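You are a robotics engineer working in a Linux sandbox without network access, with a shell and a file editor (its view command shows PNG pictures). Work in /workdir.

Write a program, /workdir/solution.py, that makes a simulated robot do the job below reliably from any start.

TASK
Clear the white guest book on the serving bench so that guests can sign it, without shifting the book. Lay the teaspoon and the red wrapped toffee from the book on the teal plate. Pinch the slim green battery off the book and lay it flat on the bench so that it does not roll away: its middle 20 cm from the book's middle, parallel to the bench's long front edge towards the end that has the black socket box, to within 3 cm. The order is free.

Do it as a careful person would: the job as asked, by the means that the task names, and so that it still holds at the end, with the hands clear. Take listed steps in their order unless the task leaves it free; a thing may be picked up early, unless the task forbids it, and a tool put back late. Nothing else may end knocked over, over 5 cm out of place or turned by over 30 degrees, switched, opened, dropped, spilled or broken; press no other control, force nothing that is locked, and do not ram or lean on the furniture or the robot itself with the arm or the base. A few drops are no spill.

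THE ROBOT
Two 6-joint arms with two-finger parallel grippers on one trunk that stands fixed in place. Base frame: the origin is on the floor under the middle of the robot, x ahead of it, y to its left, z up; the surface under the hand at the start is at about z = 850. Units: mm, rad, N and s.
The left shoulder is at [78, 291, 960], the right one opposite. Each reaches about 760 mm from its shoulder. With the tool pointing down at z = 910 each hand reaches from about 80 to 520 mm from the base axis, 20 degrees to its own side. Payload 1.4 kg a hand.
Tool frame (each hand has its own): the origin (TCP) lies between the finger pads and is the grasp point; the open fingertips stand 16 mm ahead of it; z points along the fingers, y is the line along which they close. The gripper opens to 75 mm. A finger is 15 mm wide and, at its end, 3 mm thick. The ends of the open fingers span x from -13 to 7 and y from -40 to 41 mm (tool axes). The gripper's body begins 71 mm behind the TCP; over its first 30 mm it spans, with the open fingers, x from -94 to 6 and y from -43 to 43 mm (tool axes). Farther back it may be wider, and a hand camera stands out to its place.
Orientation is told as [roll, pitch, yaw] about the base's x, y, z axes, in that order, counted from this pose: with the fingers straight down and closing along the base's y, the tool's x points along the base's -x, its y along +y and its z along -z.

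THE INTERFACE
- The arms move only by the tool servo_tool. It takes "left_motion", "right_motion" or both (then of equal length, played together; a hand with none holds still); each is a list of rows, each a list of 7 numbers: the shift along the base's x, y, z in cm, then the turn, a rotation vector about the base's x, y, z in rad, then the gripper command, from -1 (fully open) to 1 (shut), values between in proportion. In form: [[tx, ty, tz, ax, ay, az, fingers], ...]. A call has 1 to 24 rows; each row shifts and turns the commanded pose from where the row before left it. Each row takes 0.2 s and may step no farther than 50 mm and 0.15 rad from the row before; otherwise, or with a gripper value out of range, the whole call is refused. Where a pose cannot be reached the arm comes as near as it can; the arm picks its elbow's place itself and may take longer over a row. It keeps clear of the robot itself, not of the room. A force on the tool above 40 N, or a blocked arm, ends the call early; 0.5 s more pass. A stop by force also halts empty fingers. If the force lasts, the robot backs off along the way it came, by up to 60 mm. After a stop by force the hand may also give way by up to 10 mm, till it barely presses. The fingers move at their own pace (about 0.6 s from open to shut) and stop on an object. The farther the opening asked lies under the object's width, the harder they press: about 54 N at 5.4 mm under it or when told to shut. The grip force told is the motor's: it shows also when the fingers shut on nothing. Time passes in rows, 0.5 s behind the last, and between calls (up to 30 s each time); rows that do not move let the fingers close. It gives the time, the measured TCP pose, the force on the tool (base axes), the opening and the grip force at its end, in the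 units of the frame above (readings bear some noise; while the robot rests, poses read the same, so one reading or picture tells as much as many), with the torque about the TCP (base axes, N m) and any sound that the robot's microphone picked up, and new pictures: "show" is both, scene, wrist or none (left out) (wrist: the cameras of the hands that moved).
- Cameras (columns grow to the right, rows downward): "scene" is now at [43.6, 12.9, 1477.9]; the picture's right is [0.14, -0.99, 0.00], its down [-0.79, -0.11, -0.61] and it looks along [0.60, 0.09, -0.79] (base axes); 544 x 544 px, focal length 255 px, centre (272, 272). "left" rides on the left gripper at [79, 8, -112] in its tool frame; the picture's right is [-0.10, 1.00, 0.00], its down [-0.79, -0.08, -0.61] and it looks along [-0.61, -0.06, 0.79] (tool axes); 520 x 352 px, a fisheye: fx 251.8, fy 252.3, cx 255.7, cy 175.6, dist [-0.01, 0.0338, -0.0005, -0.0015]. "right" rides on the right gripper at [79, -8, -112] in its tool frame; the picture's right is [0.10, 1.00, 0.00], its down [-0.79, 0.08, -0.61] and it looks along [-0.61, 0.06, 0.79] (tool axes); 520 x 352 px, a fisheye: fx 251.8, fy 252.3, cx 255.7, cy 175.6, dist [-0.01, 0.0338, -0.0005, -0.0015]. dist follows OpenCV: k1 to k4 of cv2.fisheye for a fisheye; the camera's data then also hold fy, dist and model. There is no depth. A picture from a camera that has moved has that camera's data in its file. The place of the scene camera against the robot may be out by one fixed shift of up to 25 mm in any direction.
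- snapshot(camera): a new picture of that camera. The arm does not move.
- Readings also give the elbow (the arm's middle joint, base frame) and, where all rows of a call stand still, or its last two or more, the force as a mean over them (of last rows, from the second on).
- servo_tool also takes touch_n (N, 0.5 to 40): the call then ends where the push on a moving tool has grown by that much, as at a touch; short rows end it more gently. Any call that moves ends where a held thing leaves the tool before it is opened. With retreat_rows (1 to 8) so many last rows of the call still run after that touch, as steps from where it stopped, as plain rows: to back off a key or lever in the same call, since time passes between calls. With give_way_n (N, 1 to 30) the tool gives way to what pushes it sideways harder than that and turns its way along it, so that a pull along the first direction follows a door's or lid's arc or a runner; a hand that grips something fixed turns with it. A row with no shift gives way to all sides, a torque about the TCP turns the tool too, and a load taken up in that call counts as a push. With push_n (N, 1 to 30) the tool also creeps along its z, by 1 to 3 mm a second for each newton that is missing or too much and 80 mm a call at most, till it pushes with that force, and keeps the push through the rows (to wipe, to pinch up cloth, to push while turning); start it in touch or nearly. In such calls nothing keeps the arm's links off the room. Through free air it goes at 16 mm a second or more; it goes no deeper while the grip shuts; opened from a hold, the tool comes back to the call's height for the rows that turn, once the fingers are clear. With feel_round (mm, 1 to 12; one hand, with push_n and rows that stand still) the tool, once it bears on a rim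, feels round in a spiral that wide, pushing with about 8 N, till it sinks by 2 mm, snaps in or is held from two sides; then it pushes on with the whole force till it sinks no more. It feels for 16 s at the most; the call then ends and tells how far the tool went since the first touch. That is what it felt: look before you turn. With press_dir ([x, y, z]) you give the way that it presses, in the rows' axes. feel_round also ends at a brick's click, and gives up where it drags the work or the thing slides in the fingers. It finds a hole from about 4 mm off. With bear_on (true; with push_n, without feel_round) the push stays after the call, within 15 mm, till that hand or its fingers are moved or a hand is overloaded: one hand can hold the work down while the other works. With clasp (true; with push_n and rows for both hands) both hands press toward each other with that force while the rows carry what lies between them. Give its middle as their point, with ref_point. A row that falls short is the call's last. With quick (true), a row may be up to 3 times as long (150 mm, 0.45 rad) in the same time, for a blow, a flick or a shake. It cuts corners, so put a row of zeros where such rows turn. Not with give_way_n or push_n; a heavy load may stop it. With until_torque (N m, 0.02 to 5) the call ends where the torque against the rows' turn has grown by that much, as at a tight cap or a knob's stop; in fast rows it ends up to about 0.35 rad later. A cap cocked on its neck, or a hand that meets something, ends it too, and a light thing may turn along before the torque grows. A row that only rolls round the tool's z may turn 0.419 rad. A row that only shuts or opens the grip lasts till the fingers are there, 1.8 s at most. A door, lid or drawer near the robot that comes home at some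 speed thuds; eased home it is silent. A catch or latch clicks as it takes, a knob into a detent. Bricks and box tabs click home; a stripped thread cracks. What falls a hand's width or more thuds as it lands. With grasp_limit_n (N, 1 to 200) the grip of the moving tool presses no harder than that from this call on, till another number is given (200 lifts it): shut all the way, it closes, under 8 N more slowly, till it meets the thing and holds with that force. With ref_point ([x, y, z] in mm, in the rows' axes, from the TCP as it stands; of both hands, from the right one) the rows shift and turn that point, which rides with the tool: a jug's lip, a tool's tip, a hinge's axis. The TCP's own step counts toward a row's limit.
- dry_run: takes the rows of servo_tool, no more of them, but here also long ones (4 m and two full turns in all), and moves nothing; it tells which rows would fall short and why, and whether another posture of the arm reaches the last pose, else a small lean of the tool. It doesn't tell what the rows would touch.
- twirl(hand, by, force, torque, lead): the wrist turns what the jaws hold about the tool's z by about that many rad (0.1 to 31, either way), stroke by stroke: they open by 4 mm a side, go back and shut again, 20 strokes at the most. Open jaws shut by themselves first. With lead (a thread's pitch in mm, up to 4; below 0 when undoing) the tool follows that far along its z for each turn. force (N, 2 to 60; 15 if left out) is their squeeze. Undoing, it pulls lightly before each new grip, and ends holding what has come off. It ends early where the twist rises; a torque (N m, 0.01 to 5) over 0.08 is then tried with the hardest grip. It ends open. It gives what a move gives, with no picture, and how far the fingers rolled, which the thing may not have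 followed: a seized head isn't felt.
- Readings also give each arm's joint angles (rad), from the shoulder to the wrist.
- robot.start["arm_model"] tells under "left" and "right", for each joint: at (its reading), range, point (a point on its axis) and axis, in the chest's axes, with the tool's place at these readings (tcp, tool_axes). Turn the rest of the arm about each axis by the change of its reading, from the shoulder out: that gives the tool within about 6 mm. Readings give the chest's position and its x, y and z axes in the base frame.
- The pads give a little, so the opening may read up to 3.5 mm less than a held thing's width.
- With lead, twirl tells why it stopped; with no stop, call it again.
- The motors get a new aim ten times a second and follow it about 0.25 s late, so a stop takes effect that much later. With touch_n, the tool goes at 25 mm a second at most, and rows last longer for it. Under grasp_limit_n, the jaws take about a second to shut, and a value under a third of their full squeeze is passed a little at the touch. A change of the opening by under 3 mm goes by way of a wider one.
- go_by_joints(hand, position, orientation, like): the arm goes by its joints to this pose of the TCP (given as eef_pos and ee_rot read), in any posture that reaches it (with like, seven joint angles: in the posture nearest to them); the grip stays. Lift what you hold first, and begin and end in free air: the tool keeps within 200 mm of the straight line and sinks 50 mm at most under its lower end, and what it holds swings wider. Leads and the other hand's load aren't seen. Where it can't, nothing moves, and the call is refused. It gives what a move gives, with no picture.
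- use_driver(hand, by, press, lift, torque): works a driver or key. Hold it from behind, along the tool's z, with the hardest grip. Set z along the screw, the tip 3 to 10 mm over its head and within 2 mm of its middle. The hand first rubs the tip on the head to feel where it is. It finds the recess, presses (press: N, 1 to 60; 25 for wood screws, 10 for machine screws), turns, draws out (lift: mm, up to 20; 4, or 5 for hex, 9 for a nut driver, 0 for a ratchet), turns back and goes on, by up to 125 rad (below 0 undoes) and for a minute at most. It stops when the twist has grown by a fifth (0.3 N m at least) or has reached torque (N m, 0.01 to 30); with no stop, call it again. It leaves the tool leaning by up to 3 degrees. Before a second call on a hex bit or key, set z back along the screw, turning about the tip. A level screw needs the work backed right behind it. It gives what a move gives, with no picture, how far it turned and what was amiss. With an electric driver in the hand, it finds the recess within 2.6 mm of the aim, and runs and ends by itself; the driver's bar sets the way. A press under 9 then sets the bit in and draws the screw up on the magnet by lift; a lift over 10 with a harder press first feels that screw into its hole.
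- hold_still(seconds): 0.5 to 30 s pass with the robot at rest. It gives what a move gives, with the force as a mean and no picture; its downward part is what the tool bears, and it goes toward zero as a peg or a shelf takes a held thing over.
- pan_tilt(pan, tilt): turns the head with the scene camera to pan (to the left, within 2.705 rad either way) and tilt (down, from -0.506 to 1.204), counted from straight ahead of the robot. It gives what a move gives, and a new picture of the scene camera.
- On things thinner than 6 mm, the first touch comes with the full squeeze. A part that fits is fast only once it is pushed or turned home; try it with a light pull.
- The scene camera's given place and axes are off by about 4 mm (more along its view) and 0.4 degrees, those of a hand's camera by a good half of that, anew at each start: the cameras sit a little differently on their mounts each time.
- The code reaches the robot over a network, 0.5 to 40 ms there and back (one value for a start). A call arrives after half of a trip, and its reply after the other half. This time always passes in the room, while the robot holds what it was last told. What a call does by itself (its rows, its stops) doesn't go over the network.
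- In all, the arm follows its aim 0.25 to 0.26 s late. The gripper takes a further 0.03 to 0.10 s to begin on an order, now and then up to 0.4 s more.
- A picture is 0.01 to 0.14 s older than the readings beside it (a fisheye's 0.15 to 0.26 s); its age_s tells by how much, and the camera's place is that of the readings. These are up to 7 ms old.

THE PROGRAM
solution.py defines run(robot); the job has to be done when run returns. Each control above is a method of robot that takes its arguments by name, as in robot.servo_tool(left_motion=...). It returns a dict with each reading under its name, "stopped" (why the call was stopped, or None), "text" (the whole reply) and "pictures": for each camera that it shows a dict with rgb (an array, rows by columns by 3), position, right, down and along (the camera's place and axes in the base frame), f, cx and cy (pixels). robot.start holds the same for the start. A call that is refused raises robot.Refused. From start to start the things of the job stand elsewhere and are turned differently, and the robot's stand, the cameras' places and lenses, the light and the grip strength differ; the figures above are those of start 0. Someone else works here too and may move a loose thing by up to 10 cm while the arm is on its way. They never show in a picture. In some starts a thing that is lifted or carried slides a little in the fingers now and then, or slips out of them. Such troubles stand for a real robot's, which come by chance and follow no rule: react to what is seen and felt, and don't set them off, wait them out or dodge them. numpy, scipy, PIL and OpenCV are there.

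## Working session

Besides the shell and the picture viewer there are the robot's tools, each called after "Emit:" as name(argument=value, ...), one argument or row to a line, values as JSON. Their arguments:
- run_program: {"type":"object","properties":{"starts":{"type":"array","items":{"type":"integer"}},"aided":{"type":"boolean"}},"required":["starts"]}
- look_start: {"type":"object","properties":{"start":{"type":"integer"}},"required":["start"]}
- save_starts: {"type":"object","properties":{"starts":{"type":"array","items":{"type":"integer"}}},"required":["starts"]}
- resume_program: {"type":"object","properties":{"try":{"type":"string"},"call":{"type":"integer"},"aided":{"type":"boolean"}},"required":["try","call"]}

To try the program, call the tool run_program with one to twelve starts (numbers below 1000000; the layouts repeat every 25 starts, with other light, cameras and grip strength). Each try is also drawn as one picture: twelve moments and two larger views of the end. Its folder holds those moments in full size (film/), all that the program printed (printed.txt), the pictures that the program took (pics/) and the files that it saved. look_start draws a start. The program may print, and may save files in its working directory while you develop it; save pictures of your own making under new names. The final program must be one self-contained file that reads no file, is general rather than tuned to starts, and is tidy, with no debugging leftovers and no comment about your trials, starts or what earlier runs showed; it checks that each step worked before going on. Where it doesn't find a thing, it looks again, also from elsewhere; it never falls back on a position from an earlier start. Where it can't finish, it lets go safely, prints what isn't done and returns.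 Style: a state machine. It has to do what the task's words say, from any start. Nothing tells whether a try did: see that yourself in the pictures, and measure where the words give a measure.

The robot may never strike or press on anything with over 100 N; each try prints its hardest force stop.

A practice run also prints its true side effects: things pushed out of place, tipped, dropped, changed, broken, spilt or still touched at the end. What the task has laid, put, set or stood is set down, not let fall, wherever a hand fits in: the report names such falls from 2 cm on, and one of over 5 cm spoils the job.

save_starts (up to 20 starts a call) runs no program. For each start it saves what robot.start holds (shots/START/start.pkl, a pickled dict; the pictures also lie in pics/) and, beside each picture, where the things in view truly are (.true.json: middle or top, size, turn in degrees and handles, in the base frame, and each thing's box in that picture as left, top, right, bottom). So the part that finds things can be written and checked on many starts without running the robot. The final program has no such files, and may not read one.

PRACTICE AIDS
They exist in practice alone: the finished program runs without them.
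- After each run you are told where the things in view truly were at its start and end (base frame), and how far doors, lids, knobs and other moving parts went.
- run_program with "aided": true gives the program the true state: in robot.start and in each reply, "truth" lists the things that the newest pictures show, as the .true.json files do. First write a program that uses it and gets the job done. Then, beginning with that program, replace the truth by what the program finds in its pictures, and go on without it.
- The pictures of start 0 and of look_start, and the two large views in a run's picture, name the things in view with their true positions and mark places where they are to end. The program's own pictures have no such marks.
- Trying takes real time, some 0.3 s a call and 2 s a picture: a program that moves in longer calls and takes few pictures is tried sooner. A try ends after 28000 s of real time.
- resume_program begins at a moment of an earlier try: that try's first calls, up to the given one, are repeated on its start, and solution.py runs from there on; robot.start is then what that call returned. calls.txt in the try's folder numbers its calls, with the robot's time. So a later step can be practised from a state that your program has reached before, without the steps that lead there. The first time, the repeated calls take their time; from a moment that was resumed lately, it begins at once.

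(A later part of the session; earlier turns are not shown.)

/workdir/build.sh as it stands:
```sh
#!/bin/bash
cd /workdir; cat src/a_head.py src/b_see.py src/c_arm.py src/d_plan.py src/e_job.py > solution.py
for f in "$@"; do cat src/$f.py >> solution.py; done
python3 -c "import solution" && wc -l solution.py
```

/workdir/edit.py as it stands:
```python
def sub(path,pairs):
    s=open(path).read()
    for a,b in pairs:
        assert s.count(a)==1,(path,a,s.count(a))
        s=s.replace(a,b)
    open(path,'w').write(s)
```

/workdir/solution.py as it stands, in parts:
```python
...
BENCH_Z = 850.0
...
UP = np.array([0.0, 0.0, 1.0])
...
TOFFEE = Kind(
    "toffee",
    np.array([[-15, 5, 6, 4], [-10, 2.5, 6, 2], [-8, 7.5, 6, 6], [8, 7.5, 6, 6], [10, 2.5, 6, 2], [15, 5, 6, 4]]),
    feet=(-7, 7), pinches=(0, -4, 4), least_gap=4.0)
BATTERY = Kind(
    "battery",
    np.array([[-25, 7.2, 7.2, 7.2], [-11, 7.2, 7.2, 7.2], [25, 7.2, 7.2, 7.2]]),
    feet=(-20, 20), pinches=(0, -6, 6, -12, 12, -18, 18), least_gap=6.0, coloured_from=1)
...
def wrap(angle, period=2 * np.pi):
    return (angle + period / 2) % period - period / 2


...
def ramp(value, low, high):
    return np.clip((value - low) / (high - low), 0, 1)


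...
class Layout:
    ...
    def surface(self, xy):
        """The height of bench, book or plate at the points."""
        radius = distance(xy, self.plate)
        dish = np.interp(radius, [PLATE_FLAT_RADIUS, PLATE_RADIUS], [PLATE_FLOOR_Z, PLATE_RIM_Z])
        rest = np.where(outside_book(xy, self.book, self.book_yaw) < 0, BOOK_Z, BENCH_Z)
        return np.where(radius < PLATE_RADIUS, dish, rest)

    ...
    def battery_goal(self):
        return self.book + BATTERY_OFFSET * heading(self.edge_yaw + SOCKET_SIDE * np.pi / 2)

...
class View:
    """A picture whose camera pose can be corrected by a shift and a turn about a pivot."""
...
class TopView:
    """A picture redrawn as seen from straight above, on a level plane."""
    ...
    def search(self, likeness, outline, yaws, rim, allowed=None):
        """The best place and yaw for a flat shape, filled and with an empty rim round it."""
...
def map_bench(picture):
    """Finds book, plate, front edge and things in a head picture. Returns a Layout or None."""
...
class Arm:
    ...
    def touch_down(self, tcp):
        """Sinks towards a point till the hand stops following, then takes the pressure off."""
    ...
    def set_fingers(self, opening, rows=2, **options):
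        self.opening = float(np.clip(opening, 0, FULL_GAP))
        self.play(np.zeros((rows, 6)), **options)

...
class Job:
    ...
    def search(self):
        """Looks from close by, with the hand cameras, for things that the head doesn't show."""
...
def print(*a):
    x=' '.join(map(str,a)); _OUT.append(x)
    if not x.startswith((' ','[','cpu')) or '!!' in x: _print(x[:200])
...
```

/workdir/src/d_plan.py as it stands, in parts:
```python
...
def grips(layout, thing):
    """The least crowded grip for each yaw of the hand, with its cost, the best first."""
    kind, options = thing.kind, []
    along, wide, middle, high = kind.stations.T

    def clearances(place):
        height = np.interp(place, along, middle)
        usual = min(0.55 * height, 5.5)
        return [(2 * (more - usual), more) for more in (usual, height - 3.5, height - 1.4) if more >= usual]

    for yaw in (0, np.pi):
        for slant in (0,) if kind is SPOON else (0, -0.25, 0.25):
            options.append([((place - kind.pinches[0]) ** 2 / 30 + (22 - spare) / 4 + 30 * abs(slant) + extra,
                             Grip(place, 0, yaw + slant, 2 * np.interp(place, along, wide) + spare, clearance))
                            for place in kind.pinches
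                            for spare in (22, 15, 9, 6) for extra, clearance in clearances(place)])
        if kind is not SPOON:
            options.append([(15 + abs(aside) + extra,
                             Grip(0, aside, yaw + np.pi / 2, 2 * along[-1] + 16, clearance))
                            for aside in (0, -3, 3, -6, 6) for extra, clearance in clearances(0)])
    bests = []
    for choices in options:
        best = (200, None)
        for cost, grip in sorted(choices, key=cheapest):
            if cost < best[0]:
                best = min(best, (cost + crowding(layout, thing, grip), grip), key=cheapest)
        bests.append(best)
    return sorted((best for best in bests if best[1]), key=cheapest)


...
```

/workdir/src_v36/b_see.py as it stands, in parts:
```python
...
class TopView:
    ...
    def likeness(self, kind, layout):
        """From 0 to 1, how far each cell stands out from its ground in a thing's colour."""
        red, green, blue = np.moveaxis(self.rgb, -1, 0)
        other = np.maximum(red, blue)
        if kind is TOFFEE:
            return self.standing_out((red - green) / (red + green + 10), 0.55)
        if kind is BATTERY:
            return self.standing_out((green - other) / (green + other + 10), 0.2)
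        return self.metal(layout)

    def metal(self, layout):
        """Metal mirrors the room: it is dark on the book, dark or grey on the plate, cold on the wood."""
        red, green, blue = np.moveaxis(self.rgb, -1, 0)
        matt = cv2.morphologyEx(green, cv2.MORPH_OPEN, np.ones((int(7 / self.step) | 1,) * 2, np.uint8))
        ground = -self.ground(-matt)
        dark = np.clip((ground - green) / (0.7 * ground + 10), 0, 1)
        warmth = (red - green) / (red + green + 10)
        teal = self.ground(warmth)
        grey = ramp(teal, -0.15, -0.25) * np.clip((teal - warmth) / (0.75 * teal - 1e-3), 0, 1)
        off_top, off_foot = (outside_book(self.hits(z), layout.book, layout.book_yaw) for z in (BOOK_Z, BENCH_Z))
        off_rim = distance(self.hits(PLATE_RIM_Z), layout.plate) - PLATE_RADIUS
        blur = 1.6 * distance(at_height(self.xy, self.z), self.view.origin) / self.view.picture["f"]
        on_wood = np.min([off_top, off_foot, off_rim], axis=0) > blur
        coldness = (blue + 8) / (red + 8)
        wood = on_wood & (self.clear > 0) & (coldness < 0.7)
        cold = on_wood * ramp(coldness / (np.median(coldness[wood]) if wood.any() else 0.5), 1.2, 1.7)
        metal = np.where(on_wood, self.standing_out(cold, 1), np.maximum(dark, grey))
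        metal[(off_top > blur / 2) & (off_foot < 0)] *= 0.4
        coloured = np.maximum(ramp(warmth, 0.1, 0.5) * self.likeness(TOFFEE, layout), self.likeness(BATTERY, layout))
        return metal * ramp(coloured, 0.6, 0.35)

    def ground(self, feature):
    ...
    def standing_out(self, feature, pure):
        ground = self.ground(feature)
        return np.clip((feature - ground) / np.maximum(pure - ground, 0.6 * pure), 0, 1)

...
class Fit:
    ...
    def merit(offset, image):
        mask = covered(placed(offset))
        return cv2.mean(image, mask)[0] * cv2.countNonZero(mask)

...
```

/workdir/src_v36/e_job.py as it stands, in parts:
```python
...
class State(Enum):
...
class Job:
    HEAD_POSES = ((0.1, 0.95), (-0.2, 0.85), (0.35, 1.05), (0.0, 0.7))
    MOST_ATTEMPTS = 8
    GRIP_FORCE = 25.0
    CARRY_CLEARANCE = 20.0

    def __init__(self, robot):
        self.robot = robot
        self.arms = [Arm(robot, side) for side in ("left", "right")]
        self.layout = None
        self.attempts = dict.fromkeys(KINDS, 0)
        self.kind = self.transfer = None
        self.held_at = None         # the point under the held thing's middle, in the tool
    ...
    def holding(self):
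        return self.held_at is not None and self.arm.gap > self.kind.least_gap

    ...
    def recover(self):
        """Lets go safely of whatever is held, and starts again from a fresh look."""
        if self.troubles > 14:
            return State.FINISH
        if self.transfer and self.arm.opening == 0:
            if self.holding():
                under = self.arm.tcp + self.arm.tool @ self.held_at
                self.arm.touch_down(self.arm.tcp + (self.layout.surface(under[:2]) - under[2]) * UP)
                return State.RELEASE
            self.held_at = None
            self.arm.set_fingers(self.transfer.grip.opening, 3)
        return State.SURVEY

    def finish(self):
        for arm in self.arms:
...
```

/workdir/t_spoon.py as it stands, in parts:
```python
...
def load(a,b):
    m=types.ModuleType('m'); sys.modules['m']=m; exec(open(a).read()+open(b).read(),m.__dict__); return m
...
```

View /workdir/start0/pics/000_scene.png

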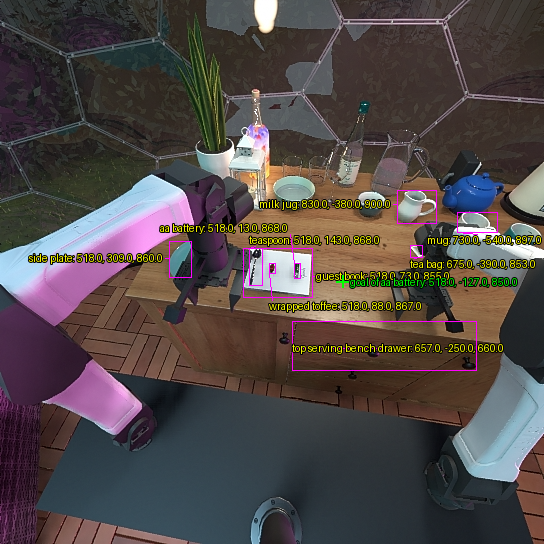

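```bash
cd /workdir && cat mont.py | head -30; python3 - <<'EOF'
import json,glob,collections
c=collections.Counter()
for f in glob.glob('shots/*/pics/000_*.true.json'):
    for t in json.load(open(f))['things']: c[t['name']]+=1
print(c)
EOF
ls runs/037_start59 runs/037_start59/pics | head -30; python3 -m pyflakes solution.py 2>&1 | head
```

```text
import sys
from PIL import Image, ImageDraw
out=sys.argv[1]; cols=int(sys.argv[2]); sc=float(sys.argv[3]); fs=sys.argv[4:]
ims=[Image.open(f).convert('RGB') for f in fs]
w=int(max(i.width for i in ims)*sc);h=int(max(i.height for i in ims)*sc)
W=Image.new('RGB',(w*cols,h*((len(ims)+cols-1)//cols)))
for k,(i,f) in enumerate(zip(ims,fs)):
    i=i.resize((int(i.width*sc),int(i.height*sc)),Image.BICUBIC); ImageDraw.Draw(i).text((3,3),'/'.join(f.split('/')[-3:]),fill=(255,255,0))
    W.paste(i,(w*(k%cols),h*(k//cols)))
W.save(out)
Counter({'teaspoon': 120, 'side plate': 120, 'aa battery': 120, 'serving bench left end': 120, 'guest book': 120, 'wrapped toffee': 117, 'tea bag': 108, 'mug': 66, 'top serving bench drawer': 54, 'kitchen scale tare button': 36, 'milk jug': 33, 'kitchen scale': 18, 'sugar bowl': 15, 'white lantern door': 3, 'left serving bench door': 3})
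runs/037_start59:
calls.txt
film
film.png
log.pkl
pics
printed.txt
solution.py
trace.txt

runs/037_start59/pics:
000_left.json
000_left.png
000_right.json
000_right.png
000_scene.json
000_scene.png
007_scene.json
007_scene.png
011_right.json
011_right.png
014_right.json
014_right.png
016_right.json
016_right.png
022_right.json
022_right.png
028_right.json
028_right.png
051_scene.json
python3.13: No module named pyflakes
```

```bash
cd /workdir && cat > t_sock.py <<'EOF'
import pickle,sys,glob
from solution import *
from PIL import Image
ims=[]
for d in sys.argv[1:]:
    log=pickle.load(open(f'runs/{d}/log.pkl','rb'))['log']
    pic=[r for n,k,r in log if n=='pan_tilt'][0]['pictures']['scene']
    L=map_bench(pic); v=View(pic)
    top=TopView(v,L.book+[200,-200],(330,750),BENCH_Z+20,3.0)
    ims.append(np.ascontiguousarray(top.rgb.transpose(1,0,2)[::-1,::-1]).astype(np.uint8))
rows=[np.hstack(ims[i:i+2]) for i in range(0,len(ims),2)]
Image.fromarray(np.vstack(rows)).save('pics/sock.png')
EOF
./build.sh; python3 t_sock.py 037_start59 037_start70 037_start81 037_start79 037_start67 037_start71 030_start60 030_start62; python3 - <<'EOF'
from PIL import Image
i=Image.open('/workdir/runs/037_start59/pics/007_scene.png'); i.crop((0,0,544,360)).resize((1088,720),Image.BICUBIC).save('/workdir/pics/s.png')
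EOF
```

```text
1377 solution.py
```

View /workdir/pics/sock.png

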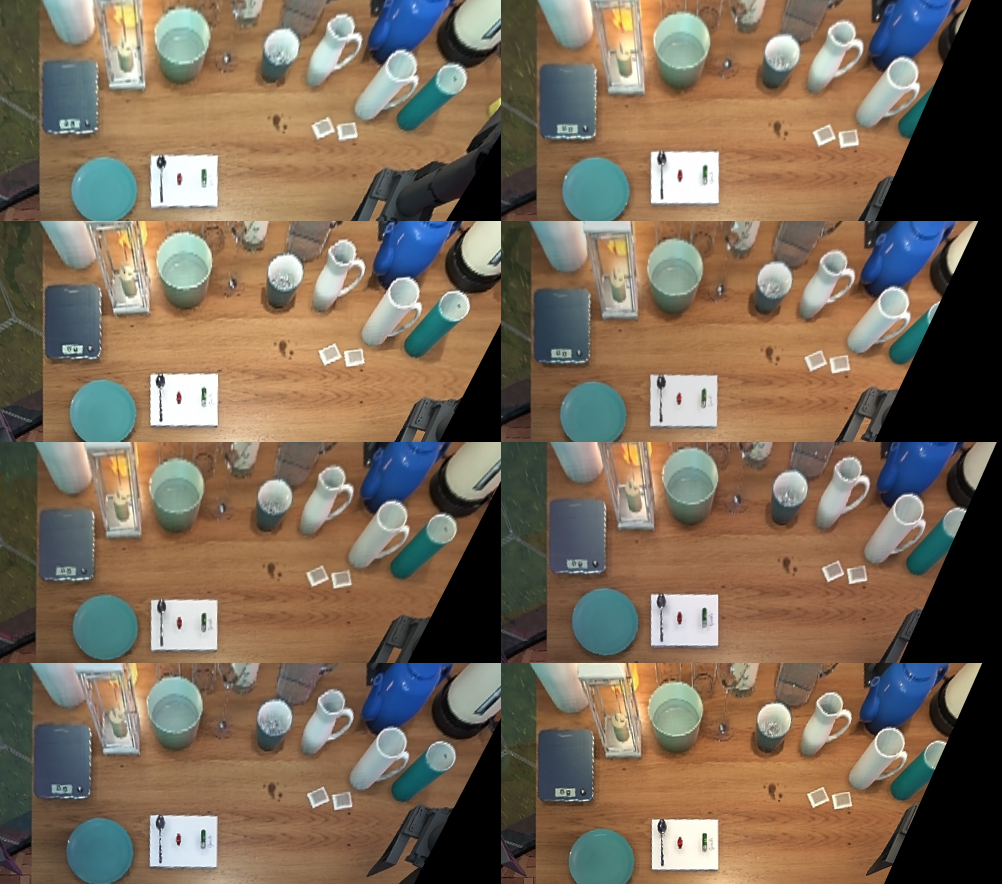

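View /workdir/pics/s.png

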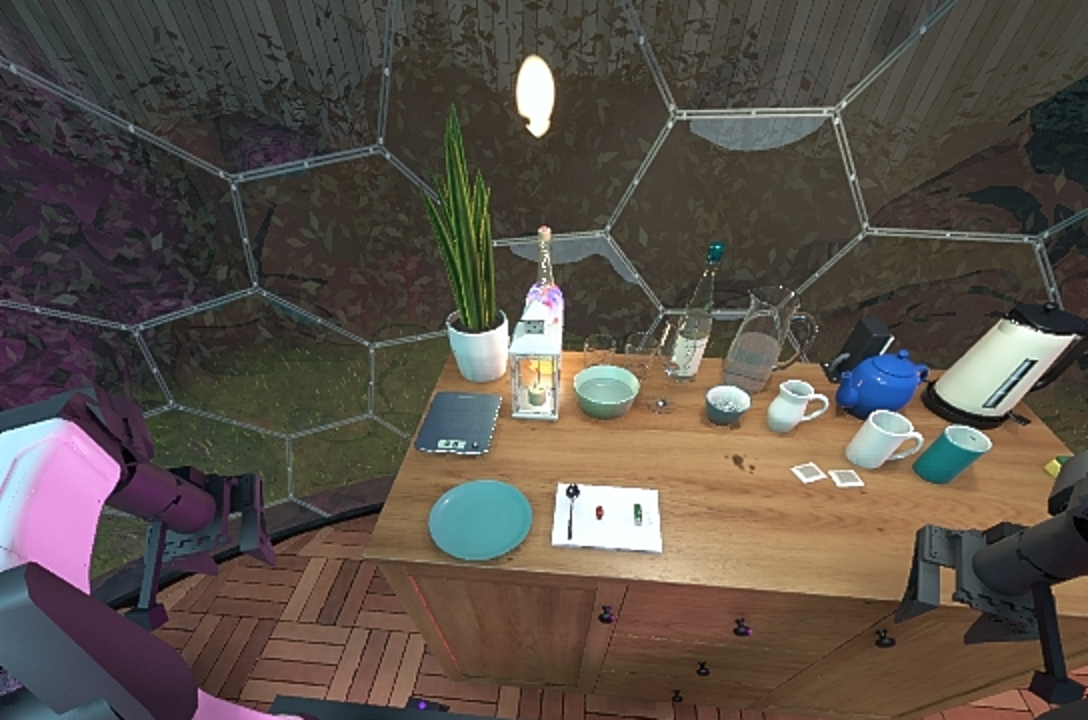

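```bash
cd /workdir && ./build.sh && python3 - <<'EOF'
import ast,re,collections
src=open('solution.py').read(); tree=ast.parse(src)
names=collections.Counter(re.findall(r'[A-Za-z_]\w*',src))
defs=set()
for n in ast.walk(tree):
    if isinstance(n,(ast.FunctionDef,ast.ClassDef)): defs.add(n.name)
    if isinstance(n,ast.Name) and isinstance(n.ctx,ast.Store): defs.add(n.id)
    if isinstance(n,ast.Attribute) and isinstance(n.ctx,ast.Store): defs.add(n.attr)
    if isinstance(n,ast.alias): defs.add(n.asname or n.name)
print('once:',[d for d in defs if names[d]<2])
for f in ast.walk(tree):
    if isinstance(f,ast.FunctionDef):
        st={n.id for n in ast.walk(f) if isinstance(n,ast.Name) and isinstance(n.ctx,ast.Store)}|{a.arg for a in f.args.args}
        ld={n.id for n in ast.walk(f) if isinstance(n,ast.Name) and isinstance(n.ctx,ast.Load)}
        u=st-ld-{'_','self'}
        if u: print(f.name,u)
print('long:',[(i+1,len(l)) for i,l in enumerate(src.split('\n')) if len(l)>115])
print([l.strip() for l in src.split('\n') if re.search(r'print\(|open\(|truth|pickle|trial|\bruns?\b',l)])
EOF
tail -c 200 solution.py | cat -A | tail -4
```

```text
1377 solution.py
once: ['survey', 'carry', 'finish', 'straddle', 'choose', 'release', 'back_off', 'recover', 'set_down', 'approach']
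grips {'high'}
long: [(361, 117)]
['trials = offset + stride * np.vstack([moves, -moves])', 'merits = [merit(trial, image) for trial in trials]', 'best, offset = max(merits), trials[np.argmax(merits)]', 'def run(self):', 'print(f"{state.name.lower()}: {trouble}")', 'print("Not done: " + ", ".join(left) if left else "Done: the book is clear and all things are in place.")', 'def run(robot):', 'Job(robot).run()']
$
$
def run(robot):$
    Job(robot).run()$
```

```bash
cd /workdir && python3 - <<'EOF'
from edit import sub
sub('src/d_plan.py',[("    along, wide, middle, high = kind.stations.T\n\n    def clearances","    along, wide, middle, _ = kind.stations.T\n\n    def clearances")])
sub('src/b_see.py',[
("""        coloured = np.maximum(ramp(warmth, 0.1, 0.5) * self.likeness(TOFFEE, layout), self.likeness(BATTERY, layout))
        return metal * ramp(coloured, 0.6, 0.35)
""","""        toffee, battery = ramp(warmth, 0.1, 0.5) * self.likeness(TOFFEE, layout), self.likeness(BATTERY, layout)
        return metal * ramp(np.maximum(toffee, battery), 0.6, 0.35)
"""),
("""            trials = offset + stride * np.vstack([moves, -moves])
            merits = [merit(trial, image) for trial in trials]
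""","""            neighbours = offset + stride * np.vstack([moves, -moves])
            merits = [merit(neighbour, image) for neighbour in neighbours]
"""),
("max(merits), trials[np.argmax(merits)]","max(merits), neighbours[np.argmax(merits)]"),
("""        other = np.maximum(red, blue)
        if kind is TOFFEE:
            return self.standing_out((red - green) / (red + green + 10), 0.55)
        if kind is BATTERY:
""","""        if kind is TOFFEE:
            return self.standing_out((red - green) / (red + green + 10), 0.55)
        if kind is BATTERY:
            other = np.maximum(red, blue)
""")])
sub('src/e_job.py',[
("""    MOST_ATTEMPTS = 8
""","""    MOST_ATTEMPTS = 8
    MOST_TROUBLES = 14
"""),
("""        if self.troubles > 14:
            return State.FINISH
        if self.transfer and self.arm.opening == 0:
            if self.holding():
                under = self.arm.tcp + self.arm.tool @ self.held_at
                self.arm.touch_down(self.arm.tcp + (self.layout.surface(under[:2]) - under[2]) * UP)
                return State.RELEASE
            self.held_at = None
            self.arm.set_fingers(self.transfer.grip.opening, 3)
        return State.SURVEY
""","""        if self.transfer and self.arm.opening == 0:
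            arm, held_at = self.arm, self.held_at if self.holding() else None
            self.held_at = None
            if held_at is not None:
                under = arm.tcp + arm.tool @ held_at
                arm.touch_down(arm.tcp + (self.layout.surface(under[:2]) - under[2]) * UP)
                return State.RELEASE
            arm.set_fingers(self.transfer.grip.opening, 3)
        return State.SURVEY if self.troubles <= self.MOST_TROUBLES else State.FINISH
""")])
EOF
./build.sh && cp solution.py solution_v38.py && cp -r src src_v38
```

```text
1377 solution.py
```

Emit:
run_program(
  starts=[200,201,202,203,204,205,206,207,208,209,210,211],
)

```text
start 200: the program ran to its end; ended at 246 s after 143 calls; force stops 0; side effects: none; picture: runs/038_start200/film.png
truly, at the start (base frame, mm): teaspoon middle [518.0, 143.0, 868.0], turned 0.0 degrees; side plate middle [518.0, 309.0, 860.0], turned 172.0 degrees; wrapped toffee middle [518.0, 88.0, 867.0], turned 0.0 degrees; aa battery middle [518.0, 13.0, 868.0], turned 0.0 degrees; serving bench left end top [510.0, 50.0, 850.0], turned 0.0 degrees; tea bag middle [675.0, -390.0, 853.0]; tea bag middle [665.0, -465.0, 853.0]; guest book middle [518.0, 73.0, 855.0], turned 0.0 degrees; top serving bench drawer middle [657.0, -250.0, 660.0], slid to 0.0 (shut 0.0, open 638.0); mug middle [730.0, -540.0, 897.0], turned -110.0 degrees; kitchen scale tare button middle [674.0, 340.0, 869.0], slid to -0.0 (shut 0.0, open 2.0); milk jug middle [830.0, -380.0, 900.0], turned -100.0 degrees
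truly, at the end (base frame, mm): teaspoon middle [526.0, 309.0, 863.0], turned -1.0 degrees; side plate middle [518.0, 309.0, 860.0], turned 171.0 degrees; wrapped toffee middle [520.0, 262.0, 862.0], turned -2.0 degrees; aa battery middle [532.0, -125.0, 857.0], turned 179.0 degrees; serving bench left end top [510.0, 50.0, 850.0], turned 0.0 degrees; tea bag middle [665.0, -465.0, 853.0]; tea bag middle [675.0, -390.0, 853.0]; kitchen scale tare button middle [674.0, 340.0, 869.0], slid to -0.0 (shut 0.0, open 2.0)
truly, parts that move: top serving bench drawer slides from 0 (shut) to 638 (open) mm: 0 at the start, 0 to 0 on the way, 0 at the end; kitchen scale tare button slides from 0 (shut) to 2 (open) mm: -0 at the start, -0 to -0 on the way, -0 at the end; white lantern door turns from 0 (shut) to 120 (open) degrees: 0 at the start, 0 to 0 on the way, 0 at the end; white lantern carry ring turns from 0 (shut) to 95 (open) degrees: 0 at the start, 0 to 0 on the way, 0 at the end; left serving bench door turns from 0 (shut) to 108 (open) degrees: 0 at the start, 0 to 0 on the way, 0 at the end
Done: the book is clear and all things are in place.

start 201: the program ran to its end; ended at 225 s after 122 calls; force stops 0; side effects: none; picture: runs/038_start201/film.png
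truly, at the start (base frame, mm): teaspoon middle [557.0, 4.0, 868.0], turned 0.0 degrees; side plate middle [540.0, 178.0, 860.0], turned -102.0 degrees; wrapped toffee middle [557.0, -51.0, 867.0], turned 0.0 degrees; aa battery middle [557.0, -126.0, 868.0], turned 0.0 degrees; serving bench left end top [560.0, -50.0, 850.0], turned 0.0 degrees; guest book middle [557.0, -66.0, 855.0], turned 0.0 degrees
truly, at the end (base frame, mm): teaspoon middle [553.0, 178.0, 864.0], turned 0.0 degrees; side plate middle [540.0, 178.0, 860.0], turned -102.0 degrees; wrapped toffee middle [549.0, 133.0, 862.0], turned 0.0 degrees; aa battery middle [563.0, -265.0, 857.0], turned -6.0 degrees; serving bench left end top [560.0, -50.0, 850.0], turned 0.0 degrees
truly, parts that move: top serving bench drawer slides from 0 (shut) to 638 (open) mm: 0 at the start, 0 to 0 on the way, 0 at the end; white lantern door turns from 0 (shut) to 120 (open) degrees: 0 at the start, 0 to 0 on the way, 0 at the end; kitchen scale tare button slides from 0 (shut) to 2 (open) mm: -0 at the start, -0 to -0 on the way, -0 at the end; white lantern carry ring turns from 0 (shut) to 95 (open) degrees: 0 at the start, 0 to 0 on the way, 0 at the end; left serving bench door turns from 0 (shut) to 108 (open) degrees: 0 at the start, 0 to 0 on the way, 0 at the end
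Done: the book is clear and all things are in place.

start 202: the program ran to its end; ended at 218 s after 120 calls; force stops 0; side effects: none; picture: runs/038_start202/film.png
truly, at the start (base frame, mm): teaspoon middle [532.0, 49.0, 868.0], turned 0.0 degrees; side plate middle [471.0, 235.0, 860.0], turned 165.0 degrees; wrapped toffee middle [532.0, -6.0, 867.0], turned 0.0 degrees; aa battery middle [532.0, -81.0, 868.0], turned 0.0 degrees; serving bench left end top [510.0, 0.0, 850.0], turned 0.0 degrees; guest book middle [532.0, -21.0, 855.0], turned 0.0 degrees
truly, at the end (base frame, mm): teaspoon middle [483.0, 236.0, 864.0], turned 0.0 degrees; side plate middle [471.0, 235.0, 860.0], turned 165.0 degrees; wrapped toffee middle [473.0, 189.0, 862.0], turned 0.0 degrees; aa battery middle [538.0, -223.0, 857.0], turned -1.0 degrees; serving bench left end top [510.0, 0.0, 850.0], turned 0.0 degrees; tea bag middle [665.0, -515.0, 853.0]; tea bag middle [675.0, -440.0, 853.0]; kitchen scale tare button middle [674.0, 290.0, 869.0], slid to -0.0 (shut 0.0, open 2.0)
truly, parts that move: top serving bench drawer slides from 0 (shut) to 638 (open) mm: 0 at the start, 0 to 0 on the way, 0 at the end; white lantern door turns from 0 (shut) to 120 (open) degrees: 0 at the start, 0 to 0 on the way, 0 at the end; kitchen scale tare button slides from 0 (shut) to 2 (open) mm: -0 at the start, -0 to -0 on the way, -0 at the end; white lantern carry ring turns from 0 (shut) to 95 (open) degrees: 0 at the start, 0 to 0 on the way, 0 at the end; left serving bench door turns from 0 (shut) to 108 (open) degrees: 0 at the start, 0 to 0 on the way, 0 at the end
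Done: the book is clear and all things are in place.

start 203: the program ran to its end; ended at 265 s after 142 calls; force stops 0; side effects: none; picture: runs/038_start203/film.png
truly, at the start (base frame, mm): teaspoon middle [525.0, 132.0, 868.0], turned 0.0 degrees; side plate middle [466.0, 300.0, 860.0], turned 89.0 degrees; wrapped toffee middle [525.0, 77.0, 867.0], turned 0.0 degrees; aa battery middle [525.0, 2.0, 868.0], turned 0.0 degrees; serving bench left end top [510.0, 50.0, 850.0], turned 0.0 degrees; tea bag middle [675.0, -390.0, 853.0]; tea bag middle [665.0, -465.0, 853.0]; guest book middle [525.0, 62.0, 855.0], turned 0.0 degrees; top serving bench drawer middle [657.0, -250.0, 660.0], slid to 0.0 (shut 0.0, open 638.0); mug middle [730.0, -540.0, 897.0], turned -110.0 degrees; milk jug middle [830.0, -380.0, 900.0], turned -100.0 degrees
truly, at the end (base frame, mm): teaspoon middle [476.0, 301.0, 864.0], turned -1.0 degrees; side plate middle [466.0, 300.0, 860.0], turned 89.0 degrees; wrapped toffee middle [468.0, 255.0, 862.0], turned -1.0 degrees; aa battery middle [530.0, -139.0, 857.0], turned -2.0 degrees; serving bench left end top [510.0, 50.0, 850.0], turned 0.0 degrees; tea bag middle [665.0, -465.0, 853.0]; kitchen scale tare button middle [674.0, 340.0, 869.0], slid to -0.0 (shut 0.0, open 2.0); tea bag middle [675.0, -390.0, 853.0]
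truly, parts that move: top serving bench drawer slides from 0 (shut) to 638 (open) mm: 0 at the start, 0 to 0 on the way, 0 at the end; kitchen scale tare button slides from 0 (shut) to 2 (open) mm: -0 at the start, -0 to -0 on the way, -0 at the end; white lantern door turns from 0 (shut) to 120 (open) degrees: 0 at the start, 0 to 0 on the way, 0 at the end; white lantern carry ring turns from 0 (shut) to 95 (open) degrees: 0 at the start, 0 to 0 on the way, 0 at the end; left serving bench door turns from 0 (shut) to 108 (open) degrees: 0 at the start, 0 to 0 on the way, 0 at the end
straddle: the fingers don't get round the battery
Done: the book is clear and all things are in place.

start 204: the program ran to its end; ended at 252 s after 142 calls; force stops 0; side effects: none; picture: runs/038_start204/film.png
truly, at the start (base frame, mm): teaspoon middle [541.0, -8.0, 868.0], turned 0.0 degrees; side plate middle [488.0, 197.0, 860.0], turned 145.0 degrees; wrapped toffee middle [541.0, -63.0, 867.0], turned 0.0 degrees; aa battery middle [541.0, -138.0, 868.0], turned 0.0 degrees; serving bench left end top [510.0, -50.0, 850.0], turned 0.0 degrees; guest book middle [541.0, -78.0, 855.0], turned 0.0 degrees; kitchen scale tare button middle [674.0, 240.0, 869.0], slid to -0.0 (shut 0.0, open 2.0)
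truly, at the end (base frame, mm): teaspoon middle [501.0, 197.0, 864.0], turned -1.0 degrees; side plate middle [488.0, 197.0, 860.0], turned 145.0 degrees; wrapped toffee middle [493.0, 151.0, 862.0], turned -2.0 degrees; aa battery middle [547.0, -278.0, 857.0], turned 1.0 degrees; serving bench left end top [510.0, -50.0, 850.0], turned 0.0 degrees; tea bag middle [675.0, -490.0, 853.0]; tea bag middle [665.0, -565.0, 853.0]
truly, parts that move: kitchen scale tare button slides from 0 (shut) to 2 (open) mm: -0 at the start, -0 to -0 on the way, -0 at the end; top serving bench drawer slides from 0 (shut) to 638 (open) mm: 0 at the start, 0 to 0 on the way, 0 at the end; white lantern door turns from 0 (shut) to 120 (open) degrees: 0 at the start, 0 to 0 on the way, 0 at the end; white lantern carry ring turns from 0 (shut) to 95 (open) degrees: 0 at the start, 0 to 0 on the way, 0 at the end; left serving bench door turns from 0 (shut) to 108 (open) degrees: 0 at the start, 0 to 0 on the way, 0 at the end
Done: the book is clear and all things are in place.

start 205: the program ran to its end; ended at 234 s after 134 calls; force stops 0; side effects: none; picture: runs/038_start205/film.png
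truly, at the start (base frame, mm): teaspoon middle [589.0, 25.0, 868.0], turned 0.0 degrees; side plate middle [540.0, 186.0, 860.0], turned 94.0 degrees; wrapped toffee middle [589.0, -30.0, 867.0], turned 0.0 degrees; aa battery middle [589.0, -105.0, 868.0], turned 0.0 degrees; serving bench left end top [560.0, -50.0, 850.0], turned 0.0 degrees; guest book middle [589.0, -45.0, 855.0], turned 0.0 degrees
truly, at the end (base frame, mm): teaspoon middle [558.0, 186.0, 865.0], turned 0.0 degrees; side plate middle [540.0, 186.0, 860.0], turned 94.0 degrees; wrapped toffee middle [546.0, 143.0, 862.0], turned -1.0 degrees; aa battery middle [593.0, -242.0, 857.0], turned -2.0 degrees; serving bench left end top [560.0, -50.0, 850.0], turned 0.0 degrees
truly, parts that move: top serving bench drawer slides from 0 (shut) to 638 (open) mm: 0 at the start, 0 to 0 on the way, 0 at the end; white lantern door turns from 0 (shut) to 120 (open) degrees: 0 at the start, 0 to 0 on the way, 0 at the end; white lantern carry ring turns from 0 (shut) to 95 (open) degrees: 0 at the start, 0 to 0 on the way, 0 at the end; kitchen scale tare button slides from 0 (shut) to 2 (open) mm: -0 at the start, -0 to -0 on the way, -0 at the end; left serving bench door turns from 0 (shut) to 108 (open) degrees: 0 at the start, 0 to 0 on the way, 0 at the end
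Done: the book is clear and all things are in place.

start 206: the program ran to its end; ended at 254 s after 147 calls; force stops 0; side effects: none; picture: runs/038_start206/film.png
truly, at the start (base frame, mm): teaspoon middle [579.0, 129.0, 868.0], turned 0.0 degrees; side plate middle [531.0, 302.0, 860.0], turned -74.0 degrees; wrapped toffee middle [579.0, 74.0, 867.0], turned 0.0 degrees; aa battery middle [579.0, -1.0, 868.0], turned 0.0 degrees; serving bench left end top [560.0, 50.0, 850.0], turned 0.0 degrees; tea bag middle [725.0, -390.0, 853.0]; tea bag middle [715.0, -465.0, 853.0]; top serving bench drawer middle [707.0, -250.0, 660.0], slid to 0.0 (shut 0.0, open 638.0); guest book middle [579.0, 59.0, 855.0], turned 0.0 degrees; mug middle [780.0, -540.0, 897.0], turned -110.0 degrees
truly, at the end (base frame, mm): teaspoon middle [539.0, 301.0, 863.0], turned 0.0 degrees; side plate middle [531.0, 302.0, 860.0], turned -74.0 degrees; wrapped toffee middle [531.0, 256.0, 862.0], turned -1.0 degrees; aa battery middle [582.0, -142.0, 857.0], turned -2.0 degrees; serving bench left end top [560.0, 50.0, 850.0], turned 0.0 degrees
truly, parts that move: top serving bench drawer slides from 0 (shut) to 638 (open) mm: 0 at the start, 0 to 0 on the way, 0 at the end; white lantern door turns from 0 (shut) to 120 (open) degrees: 0 at the start, 0 to 0 on the way, 0 at the end; kitchen scale tare button slides from 0 (shut) to 2 (open) mm: -0 at the start, -0 to -0 on the way, -0 at the end; white lantern carry ring turns from 0 (shut) to 95 (open) degrees: 0 at the start, 0 to 0 on the way, 0 at the end; left serving bench door turns from 0 (shut) to 108 (open) degrees: 0 at the start, 0 to 0 on the way, 0 at the end
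Done: the book is clear and all things are in place.

start 207: the program ran to its end; ended at 323 s after 197 calls; force stops 0; side effects: none; picture: runs/038_start207/film.png
truly, at the start (base frame, mm): teaspoon middle [534.0, 60.0, 868.0], turned 0.0 degrees; side plate middle [475.0, 250.0, 860.0], turned -84.0 degrees; wrapped toffee middle [534.0, 5.0, 867.0], turned 0.0 degrees; aa battery middle [534.0, -70.0, 868.0], turned 0.0 degrees; serving bench left end top [510.0, 0.0, 850.0], turned 0.0 degrees; guest book middle [534.0, -10.0, 855.0], turned 0.0 degrees
truly, at the end (base frame, mm): teaspoon middle [485.0, 247.0, 864.0], turned -4.0 degrees; side plate middle [475.0, 250.0, 860.0], turned -84.0 degrees; wrapped toffee middle [480.0, 207.0, 862.0], turned -1.0 degrees; aa battery middle [539.0, -212.0, 857.0], turned 0.0 degrees; serving bench left end top [510.0, 0.0, 850.0], turned 0.0 degrees; tea bag middle [665.0, -515.0, 853.0]; tea bag middle [675.0, -440.0, 853.0]; kitchen scale tare button middle [674.0, 290.0, 869.0], slid to -0.0 (shut 0.0, open 2.0)
truly, parts that move: top serving bench drawer slides from 0 (shut) to 638 (open) mm: 0 at the start, 0 to 0 on the way, 0 at the end; white lantern door turns from 0 (shut) to 120 (open) degrees: 0 at the start, 0 to 0 on the way, 0 at the end; white lantern carry ring turns from 0 (shut) to 95 (open) degrees: 0 at the start, 0 to 0 on the way, 0 at the end; kitchen scale tare button slides from 0 (shut) to 2 (open) mm: -0 at the start, -0 to -0 on the way, -0 at the end; left serving bench door turns from 0 (shut) to 108 (open) degrees: 0 at the start, 0 to 0 on the way, 0 at the end
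carry: stopped in row 20 (left hand): the held thing left the tool; the commanded pose is now the measured one
Done: the book is clear and all things are in place.

start 208: the program ran to its end; ended at 234 s after 133 calls; force stops 0; side effects: none; picture: runs/038_start208/film.png
truly, at the start (base frame, mm): teaspoon middle [482.0, 21.0, 868.0], turned 0.0 degrees; side plate middle [469.0, 201.0, 860.0], turned -93.0 degrees; wrapped toffee middle [482.0, -34.0, 867.0], turned 0.0 degrees; aa battery middle [482.0, -109.0, 868.0], turned 0.0 degrees; serving bench left end top [460.0, -50.0, 850.0], turned 0.0 degrees; guest book middle [482.0, -49.0, 855.0], turned 0.0 degrees
truly, at the end (base frame, mm): teaspoon middle [477.0, 201.0, 863.0], turned 1.0 degrees; side plate middle [469.0, 201.0, 860.0], turned -92.0 degrees; wrapped toffee middle [472.0, 154.0, 862.0], turned 0.0 degrees; aa battery middle [485.0, -252.0, 857.0], turned -2.0 degrees; serving bench left end top [460.0, -50.0, 850.0], turned 0.0 degrees; tea bag middle [625.0, -490.0, 853.0]; tea bag middle [615.0, -565.0, 853.0]; mug middle [680.0, -640.0, 897.0], turned -110.0 degrees
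truly, parts that move: top serving bench drawer slides from 0 (shut) to 638 (open) mm: 0 at the start, 0 to 0 on the way, 0 at the end; white lantern door turns from 0 (shut) to 120 (open) degrees: 0 at the start, 0 to 0 on the way, 0 at the end; white lantern carry ring turns from 0 (shut) to 95 (open) degrees: 0 at the start, 0 to 0 on the way, 0 at the end; kitchen scale tare button slides from 0 (shut) to 2 (open) mm: -0 at the start, -0 to -0 on the way, -0 at the end; left serving bench door turns from 0 (shut) to 108 (open) degrees: 0 at the start, 0 to 0 on the way, 0 at the end
Done: the book is clear and all things are in place.

start 209: the program ran to its end; ended at 236 s after 128 calls; force stops 0; side effects: none; picture: runs/038_start209/film.png
truly, at the start (base frame, mm): teaspoon middle [556.0, 15.0, 868.0], turned 0.0 degrees; side plate middle [520.0, 189.0, 860.0], turned -17.0 degrees; wrapped toffee middle [556.0, -40.0, 867.0], turned 0.0 degrees; aa battery middle [556.0, -115.0, 868.0], turned 0.0 degrees; serving bench left end top [560.0, -50.0, 850.0], turned 0.0 degrees; guest book middle [556.0, -55.0, 855.0], turned 0.0 degrees
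truly, at the end (base frame, mm): teaspoon middle [532.0, 189.0, 864.0], turned 0.0 degrees; side plate middle [520.0, 189.0, 860.0], turned -17.0 degrees; wrapped toffee middle [524.0, 143.0, 862.0], turned -1.0 degrees; aa battery middle [558.0, -256.0, 857.0], turned 21.0 degrees; serving bench left end top [560.0, -50.0, 850.0], turned 0.0 degrees
truly, parts that move: top serving bench drawer slides from 0 (shut) to 638 (open) mm: 0 at the start, 0 to 0 on the way, 0 at the end; white lantern door turns from 0 (shut) to 120 (open) degrees: 0 at the start, 0 to 0 on the way, 0 at the end; kitchen scale tare button slides from 0 (shut) to 2 (open) mm: -0 at the start, -0 to -0 on the way, -0 at the end; white lantern carry ring turns from 0 (shut) to 95 (open) degrees: 0 at the start, 0 to 0 on the way, 0 at the end; left serving bench door turns from 0 (shut) to 108 (open) degrees: 0 at the start, 0 to 0 on the way, 0 at the end
Done: the book is clear and all things are in place.

start 210: the program ran to its end; ended at 213 s after 123 calls; force stops 0; side effects: none; picture: runs/038_start210/film.png
truly, at the start (base frame, mm): teaspoon middle [478.0, 98.0, 868.0], turned 0.0 degrees; side plate middle [437.0, 279.0, 860.0], turned 7.0 degrees; wrapped toffee middle [478.0, 43.0, 867.0], turned 0.0 degrees; aa battery middle [478.0, -32.0, 868.0], turned 0.0 degrees; serving bench left end top [460.0, 50.0, 850.0], turned 0.0 degrees; tea bag middle [625.0, -390.0, 853.0]; tea bag middle [615.0, -465.0, 853.0]; top serving bench drawer middle [607.0, -250.0, 660.0], slid to 0.0 (shut 0.0, open 638.0); guest book middle [478.0, 28.0, 855.0], turned 0.0 degrees; mug middle [680.0, -540.0, 897.0], turned -110.0 degrees; milk jug middle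 [780.0, -380.0, 900.0], turned -100.0 degrees; sugar bowl middle [800.0, -230.0, 878.0], turned 0.0 degrees; kitchen scale tare button middle [624.0, 340.0, 869.0], slid to -0.0 (shut 0.0, open 2.0); mug middle [660.0, -670.0, 897.0], turned -60.0 degrees
truly, at the end (base frame, mm): teaspoon middle [447.0, 279.0, 864.0], turned -1.0 degrees; side plate middle [437.0, 279.0, 860.0], turned 7.0 degrees; wrapped toffee middle [439.0, 232.0, 862.0], turned 0.0 degrees; aa battery middle [484.0, -171.0, 857.0], turned 0.0 degrees; serving bench left end top [460.0, 50.0, 850.0], turned 0.0 degrees; tea bag middle [615.0, -465.0, 853.0]; tea bag middle [625.0, -390.0, 853.0]; mug middle [680.0, -540.0, 897.0], turned -110.0 degrees; mug middle [660.0, -670.0, 897.0], turned -60.0 degrees
truly, parts that move: top serving bench drawer slides from 0 (shut) to 638 (open) mm: 0 at the start, 0 to 0 on the way, 0 at the end; kitchen scale tare button slides from 0 (shut) to 2 (open) mm: -0 at the start, -0 to -0 on the way, -0 at the end; white lantern door turns from 0 (shut) to 120 (open) degrees: 0 at the start, 0 to 0 on the way, 0 at the end; white lantern carry ring turns from 0 (shut) to 95 (open) degrees: 0 at the start, 0 to 0 on the way, 0 at the end; left serving bench door turns from 0 (shut) to 108 (open) degrees: 0 at the start, 0 to 0 on the way, 0 at the end
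Done: the book is clear and all things are in place.

start 211: the program ran to its end; ended at 285 s after 153 calls; force stops 0; side effects: none; picture: runs/038_start211/film.png
truly, at the start (base frame, mm): teaspoon middle [536.0, 80.0, 868.0], turned 0.0 degrees; side plate middle [477.0, 250.0, 860.0], turned 11.0 degrees; wrapped toffee middle [536.0, 25.0, 867.0], turned 0.0 degrees; aa battery middle [536.0, -50.0, 868.0], turned 0.0 degrees; serving bench left end top [510.0, 0.0, 850.0], turned 0.0 degrees; tea bag middle [675.0, -440.0, 853.0]; guest book middle [536.0, 10.0, 855.0], turned 0.0 degrees; top serving bench drawer middle [657.0, -300.0, 660.0], slid to 0.0 (shut 0.0, open 638.0); tea bag middle [665.0, -515.0, 853.0]; mug middle [730.0, -590.0, 897.0], turned -110.0 degrees; milk jug middle [830.0, -430.0, 900.0], turned -100.0 degrees
truly, at the end (base frame, mm): teaspoon middle [487.0, 250.0, 864.0], turned 0.0 degrees; side plate middle [477.0, 250.0, 860.0], turned 11.0 degrees; wrapped toffee middle [478.0, 204.0, 862.0], turned 0.0 degrees; aa battery middle [543.0, -189.0, 857.0], turned 7.0 degrees; serving bench left end top [510.0, 0.0, 850.0], turned 0.0 degrees; tea bag middle [675.0, -440.0, 853.0]; tea bag middle [665.0, -515.0, 853.0]; kitchen scale tare button middle [674.0, 290.0, 869.0], slid to -0.0 (shut 0.0, open 2.0)
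truly, parts that move: top serving bench drawer slides from 0 (shut) to 638 (open) mm: 0 at the start, 0 to 0 on the way, 0 at the end; kitchen scale tare button slides from 0 (shut) to 2 (open) mm: -0 at the start, -0 to -0 on the way, -0 at the end; white lantern door turns from 0 (shut) to 120 (open) degrees: 0 at the start, 0 to 0 on the way, 0 at the end; white lantern carry ring turns from 0 (shut) to 95 (open) degrees: 0 at the start, 0 to 0 on the way, 0 at the end; left serving bench door turns from 0 (shut) to 108 (open) degrees: 0 at the start, 0 to 0 on the way, 0 at the end
carry: stopped in row 15 (right hand): the held thing left the tool; the commanded pose is now the measured one
Done: the book is clear and all things are in place.
```

```bash
cd /workdir && cat > t_book.py <<'EOF'
import json,glob,sys
from solution import *
from PIL import Image
def load(f):
    p=json.load(open(f[:-4]+'.json')); p=p.get('camera',p); p['rgb']=np.array(Image.open(f).convert('RGB')); return p
for d in sorted(glob.glob(f'runs/{sys.argv[1]}_start*')):
    fs=sorted(glob.glob(d+'/pics/*_scene.png'))[1:]
    A,B=map_bench(load(fs[0])),map_bench(load(fs[-1]))
    print(d[5:],len(fs),'book shift',(B.book-A.book).round(1),'turn',round(np.degrees(wrap(B.book_yaw-A.book_yaw,np.pi)),2),'plate shift',(B.plate-A.plate).round(1),'battery miss',(B.things[BATTERY].xy-B.battery_goal()).round(0))
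EOF
cat runs/038_start200/pics/000_scene.json | head -c 400; echo; python3 t_book.py 038
```

```text
{"position": [52.5, 16.1, 1490.5], "right": [0.162, -0.9868, 0.0], "down": [-0.6982, -0.1146, -0.7067], "along": [0.6974, 0.1145, -0.7075], "f": 239.4, "cx": 272.0, "cy": 272.0, "age_s": 0.1}
038_start200 4 book shift [-0.2 -0.2] turn 0.04 plate shift [-0.1 -0.5] battery miss [3. 2.]
038_start201 4 book shift [0.5 0.1] turn 0.11 plate shift [0.5 0.1] battery miss [3. 2.]
038_start202 4 book shift [ 0.2 -0. ] turn 0.04 plate shift [ 0.3 -0. ] battery miss [ 0. -0.]
038_start203 5 book shift [ 0.8 -0.1] turn 0.1 plate shift [ 0.9 -0.1] battery miss [-1. -0.]
038_start204 4 book shift [0.2 0.2] turn 0.0 plate shift [0.3 0.2] battery miss [0. 2.]
038_start205 4 book shift [ 0.  -0.2] turn 0.02 plate shift [ 0.1 -0.1] battery miss [1. 2.]
038_start206 4 book shift [0.9 0.1] turn 0.04 plate shift [0.9 0.1] battery miss [-1. -2.]
038_start207 5 book shift [-0.3 -0.1] turn 0.01 plate shift [-0.2 -0.1] battery miss [-1.  0.]
038_start208 4 book shift [-0.2  0.4] turn 0.05 plate shift [-0.1 -0.2] battery miss [-1. -2.]
038_start209 4 book shift [0.2 0.3] turn 0.05 plate shift [0.2 0.2] battery miss [-1. -2.]
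038_start210 4 book shift [ 0.5 -0. ] turn 0.01 plate shift [0.7 0.2] battery miss [2. 1.]
038_start211 5 book shift [ 0.  -0.4] turn -0.03 plate shift [-0.1 -0.4] battery miss [ 3. -0.]
```

View /workdir/runs/038_start200/film.png

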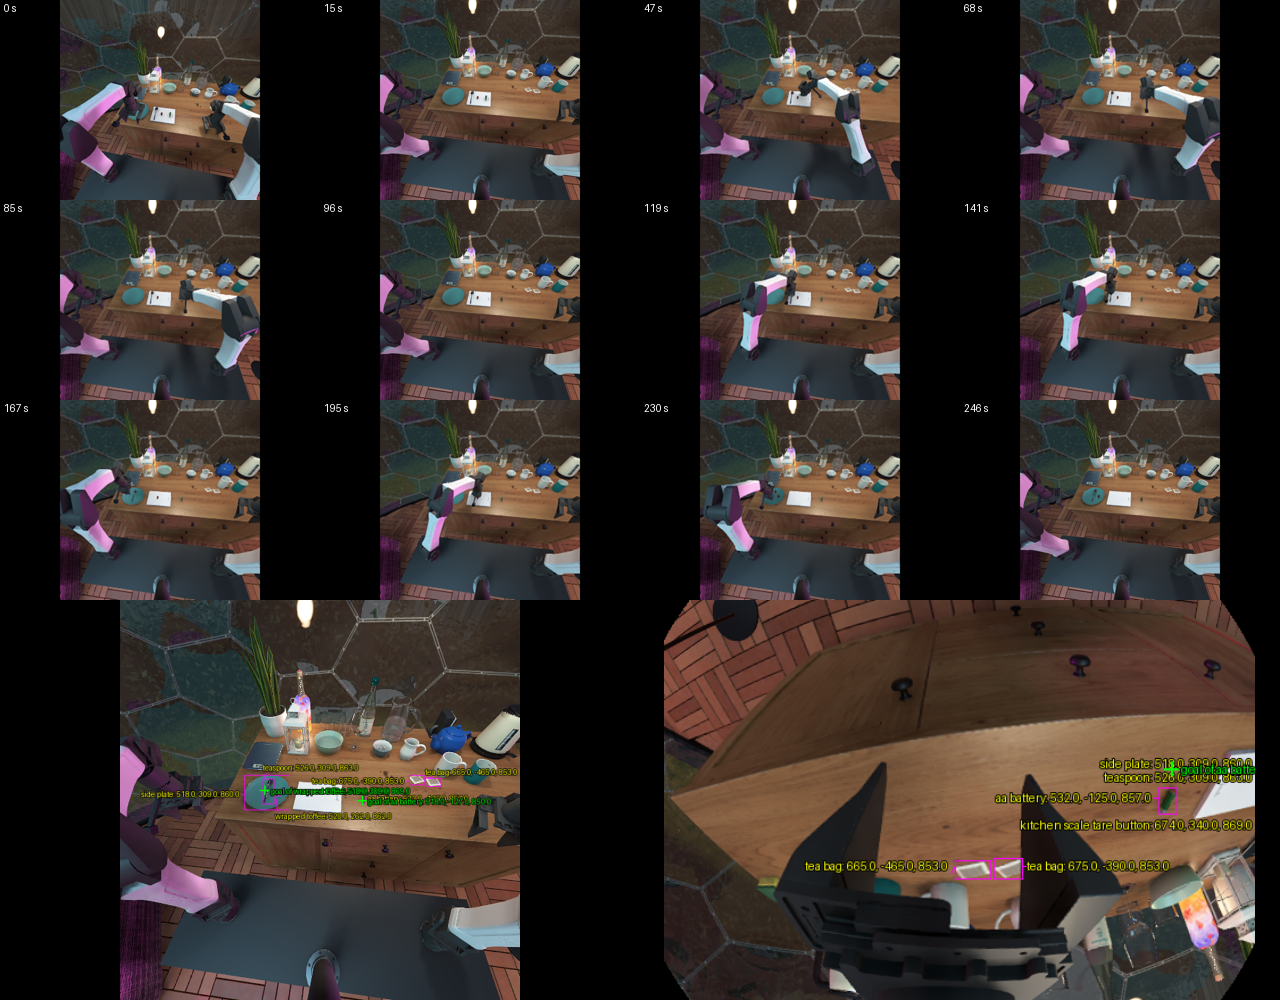

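```bash
cd /workdir && python3 mont.py pics/m.png 4 0.62 $(ls runs/038_start200/pics/*_right.png | sed -n 2,13p); ls runs/038_start200/pics/*_right.png | wc -l
```

```text
6
```

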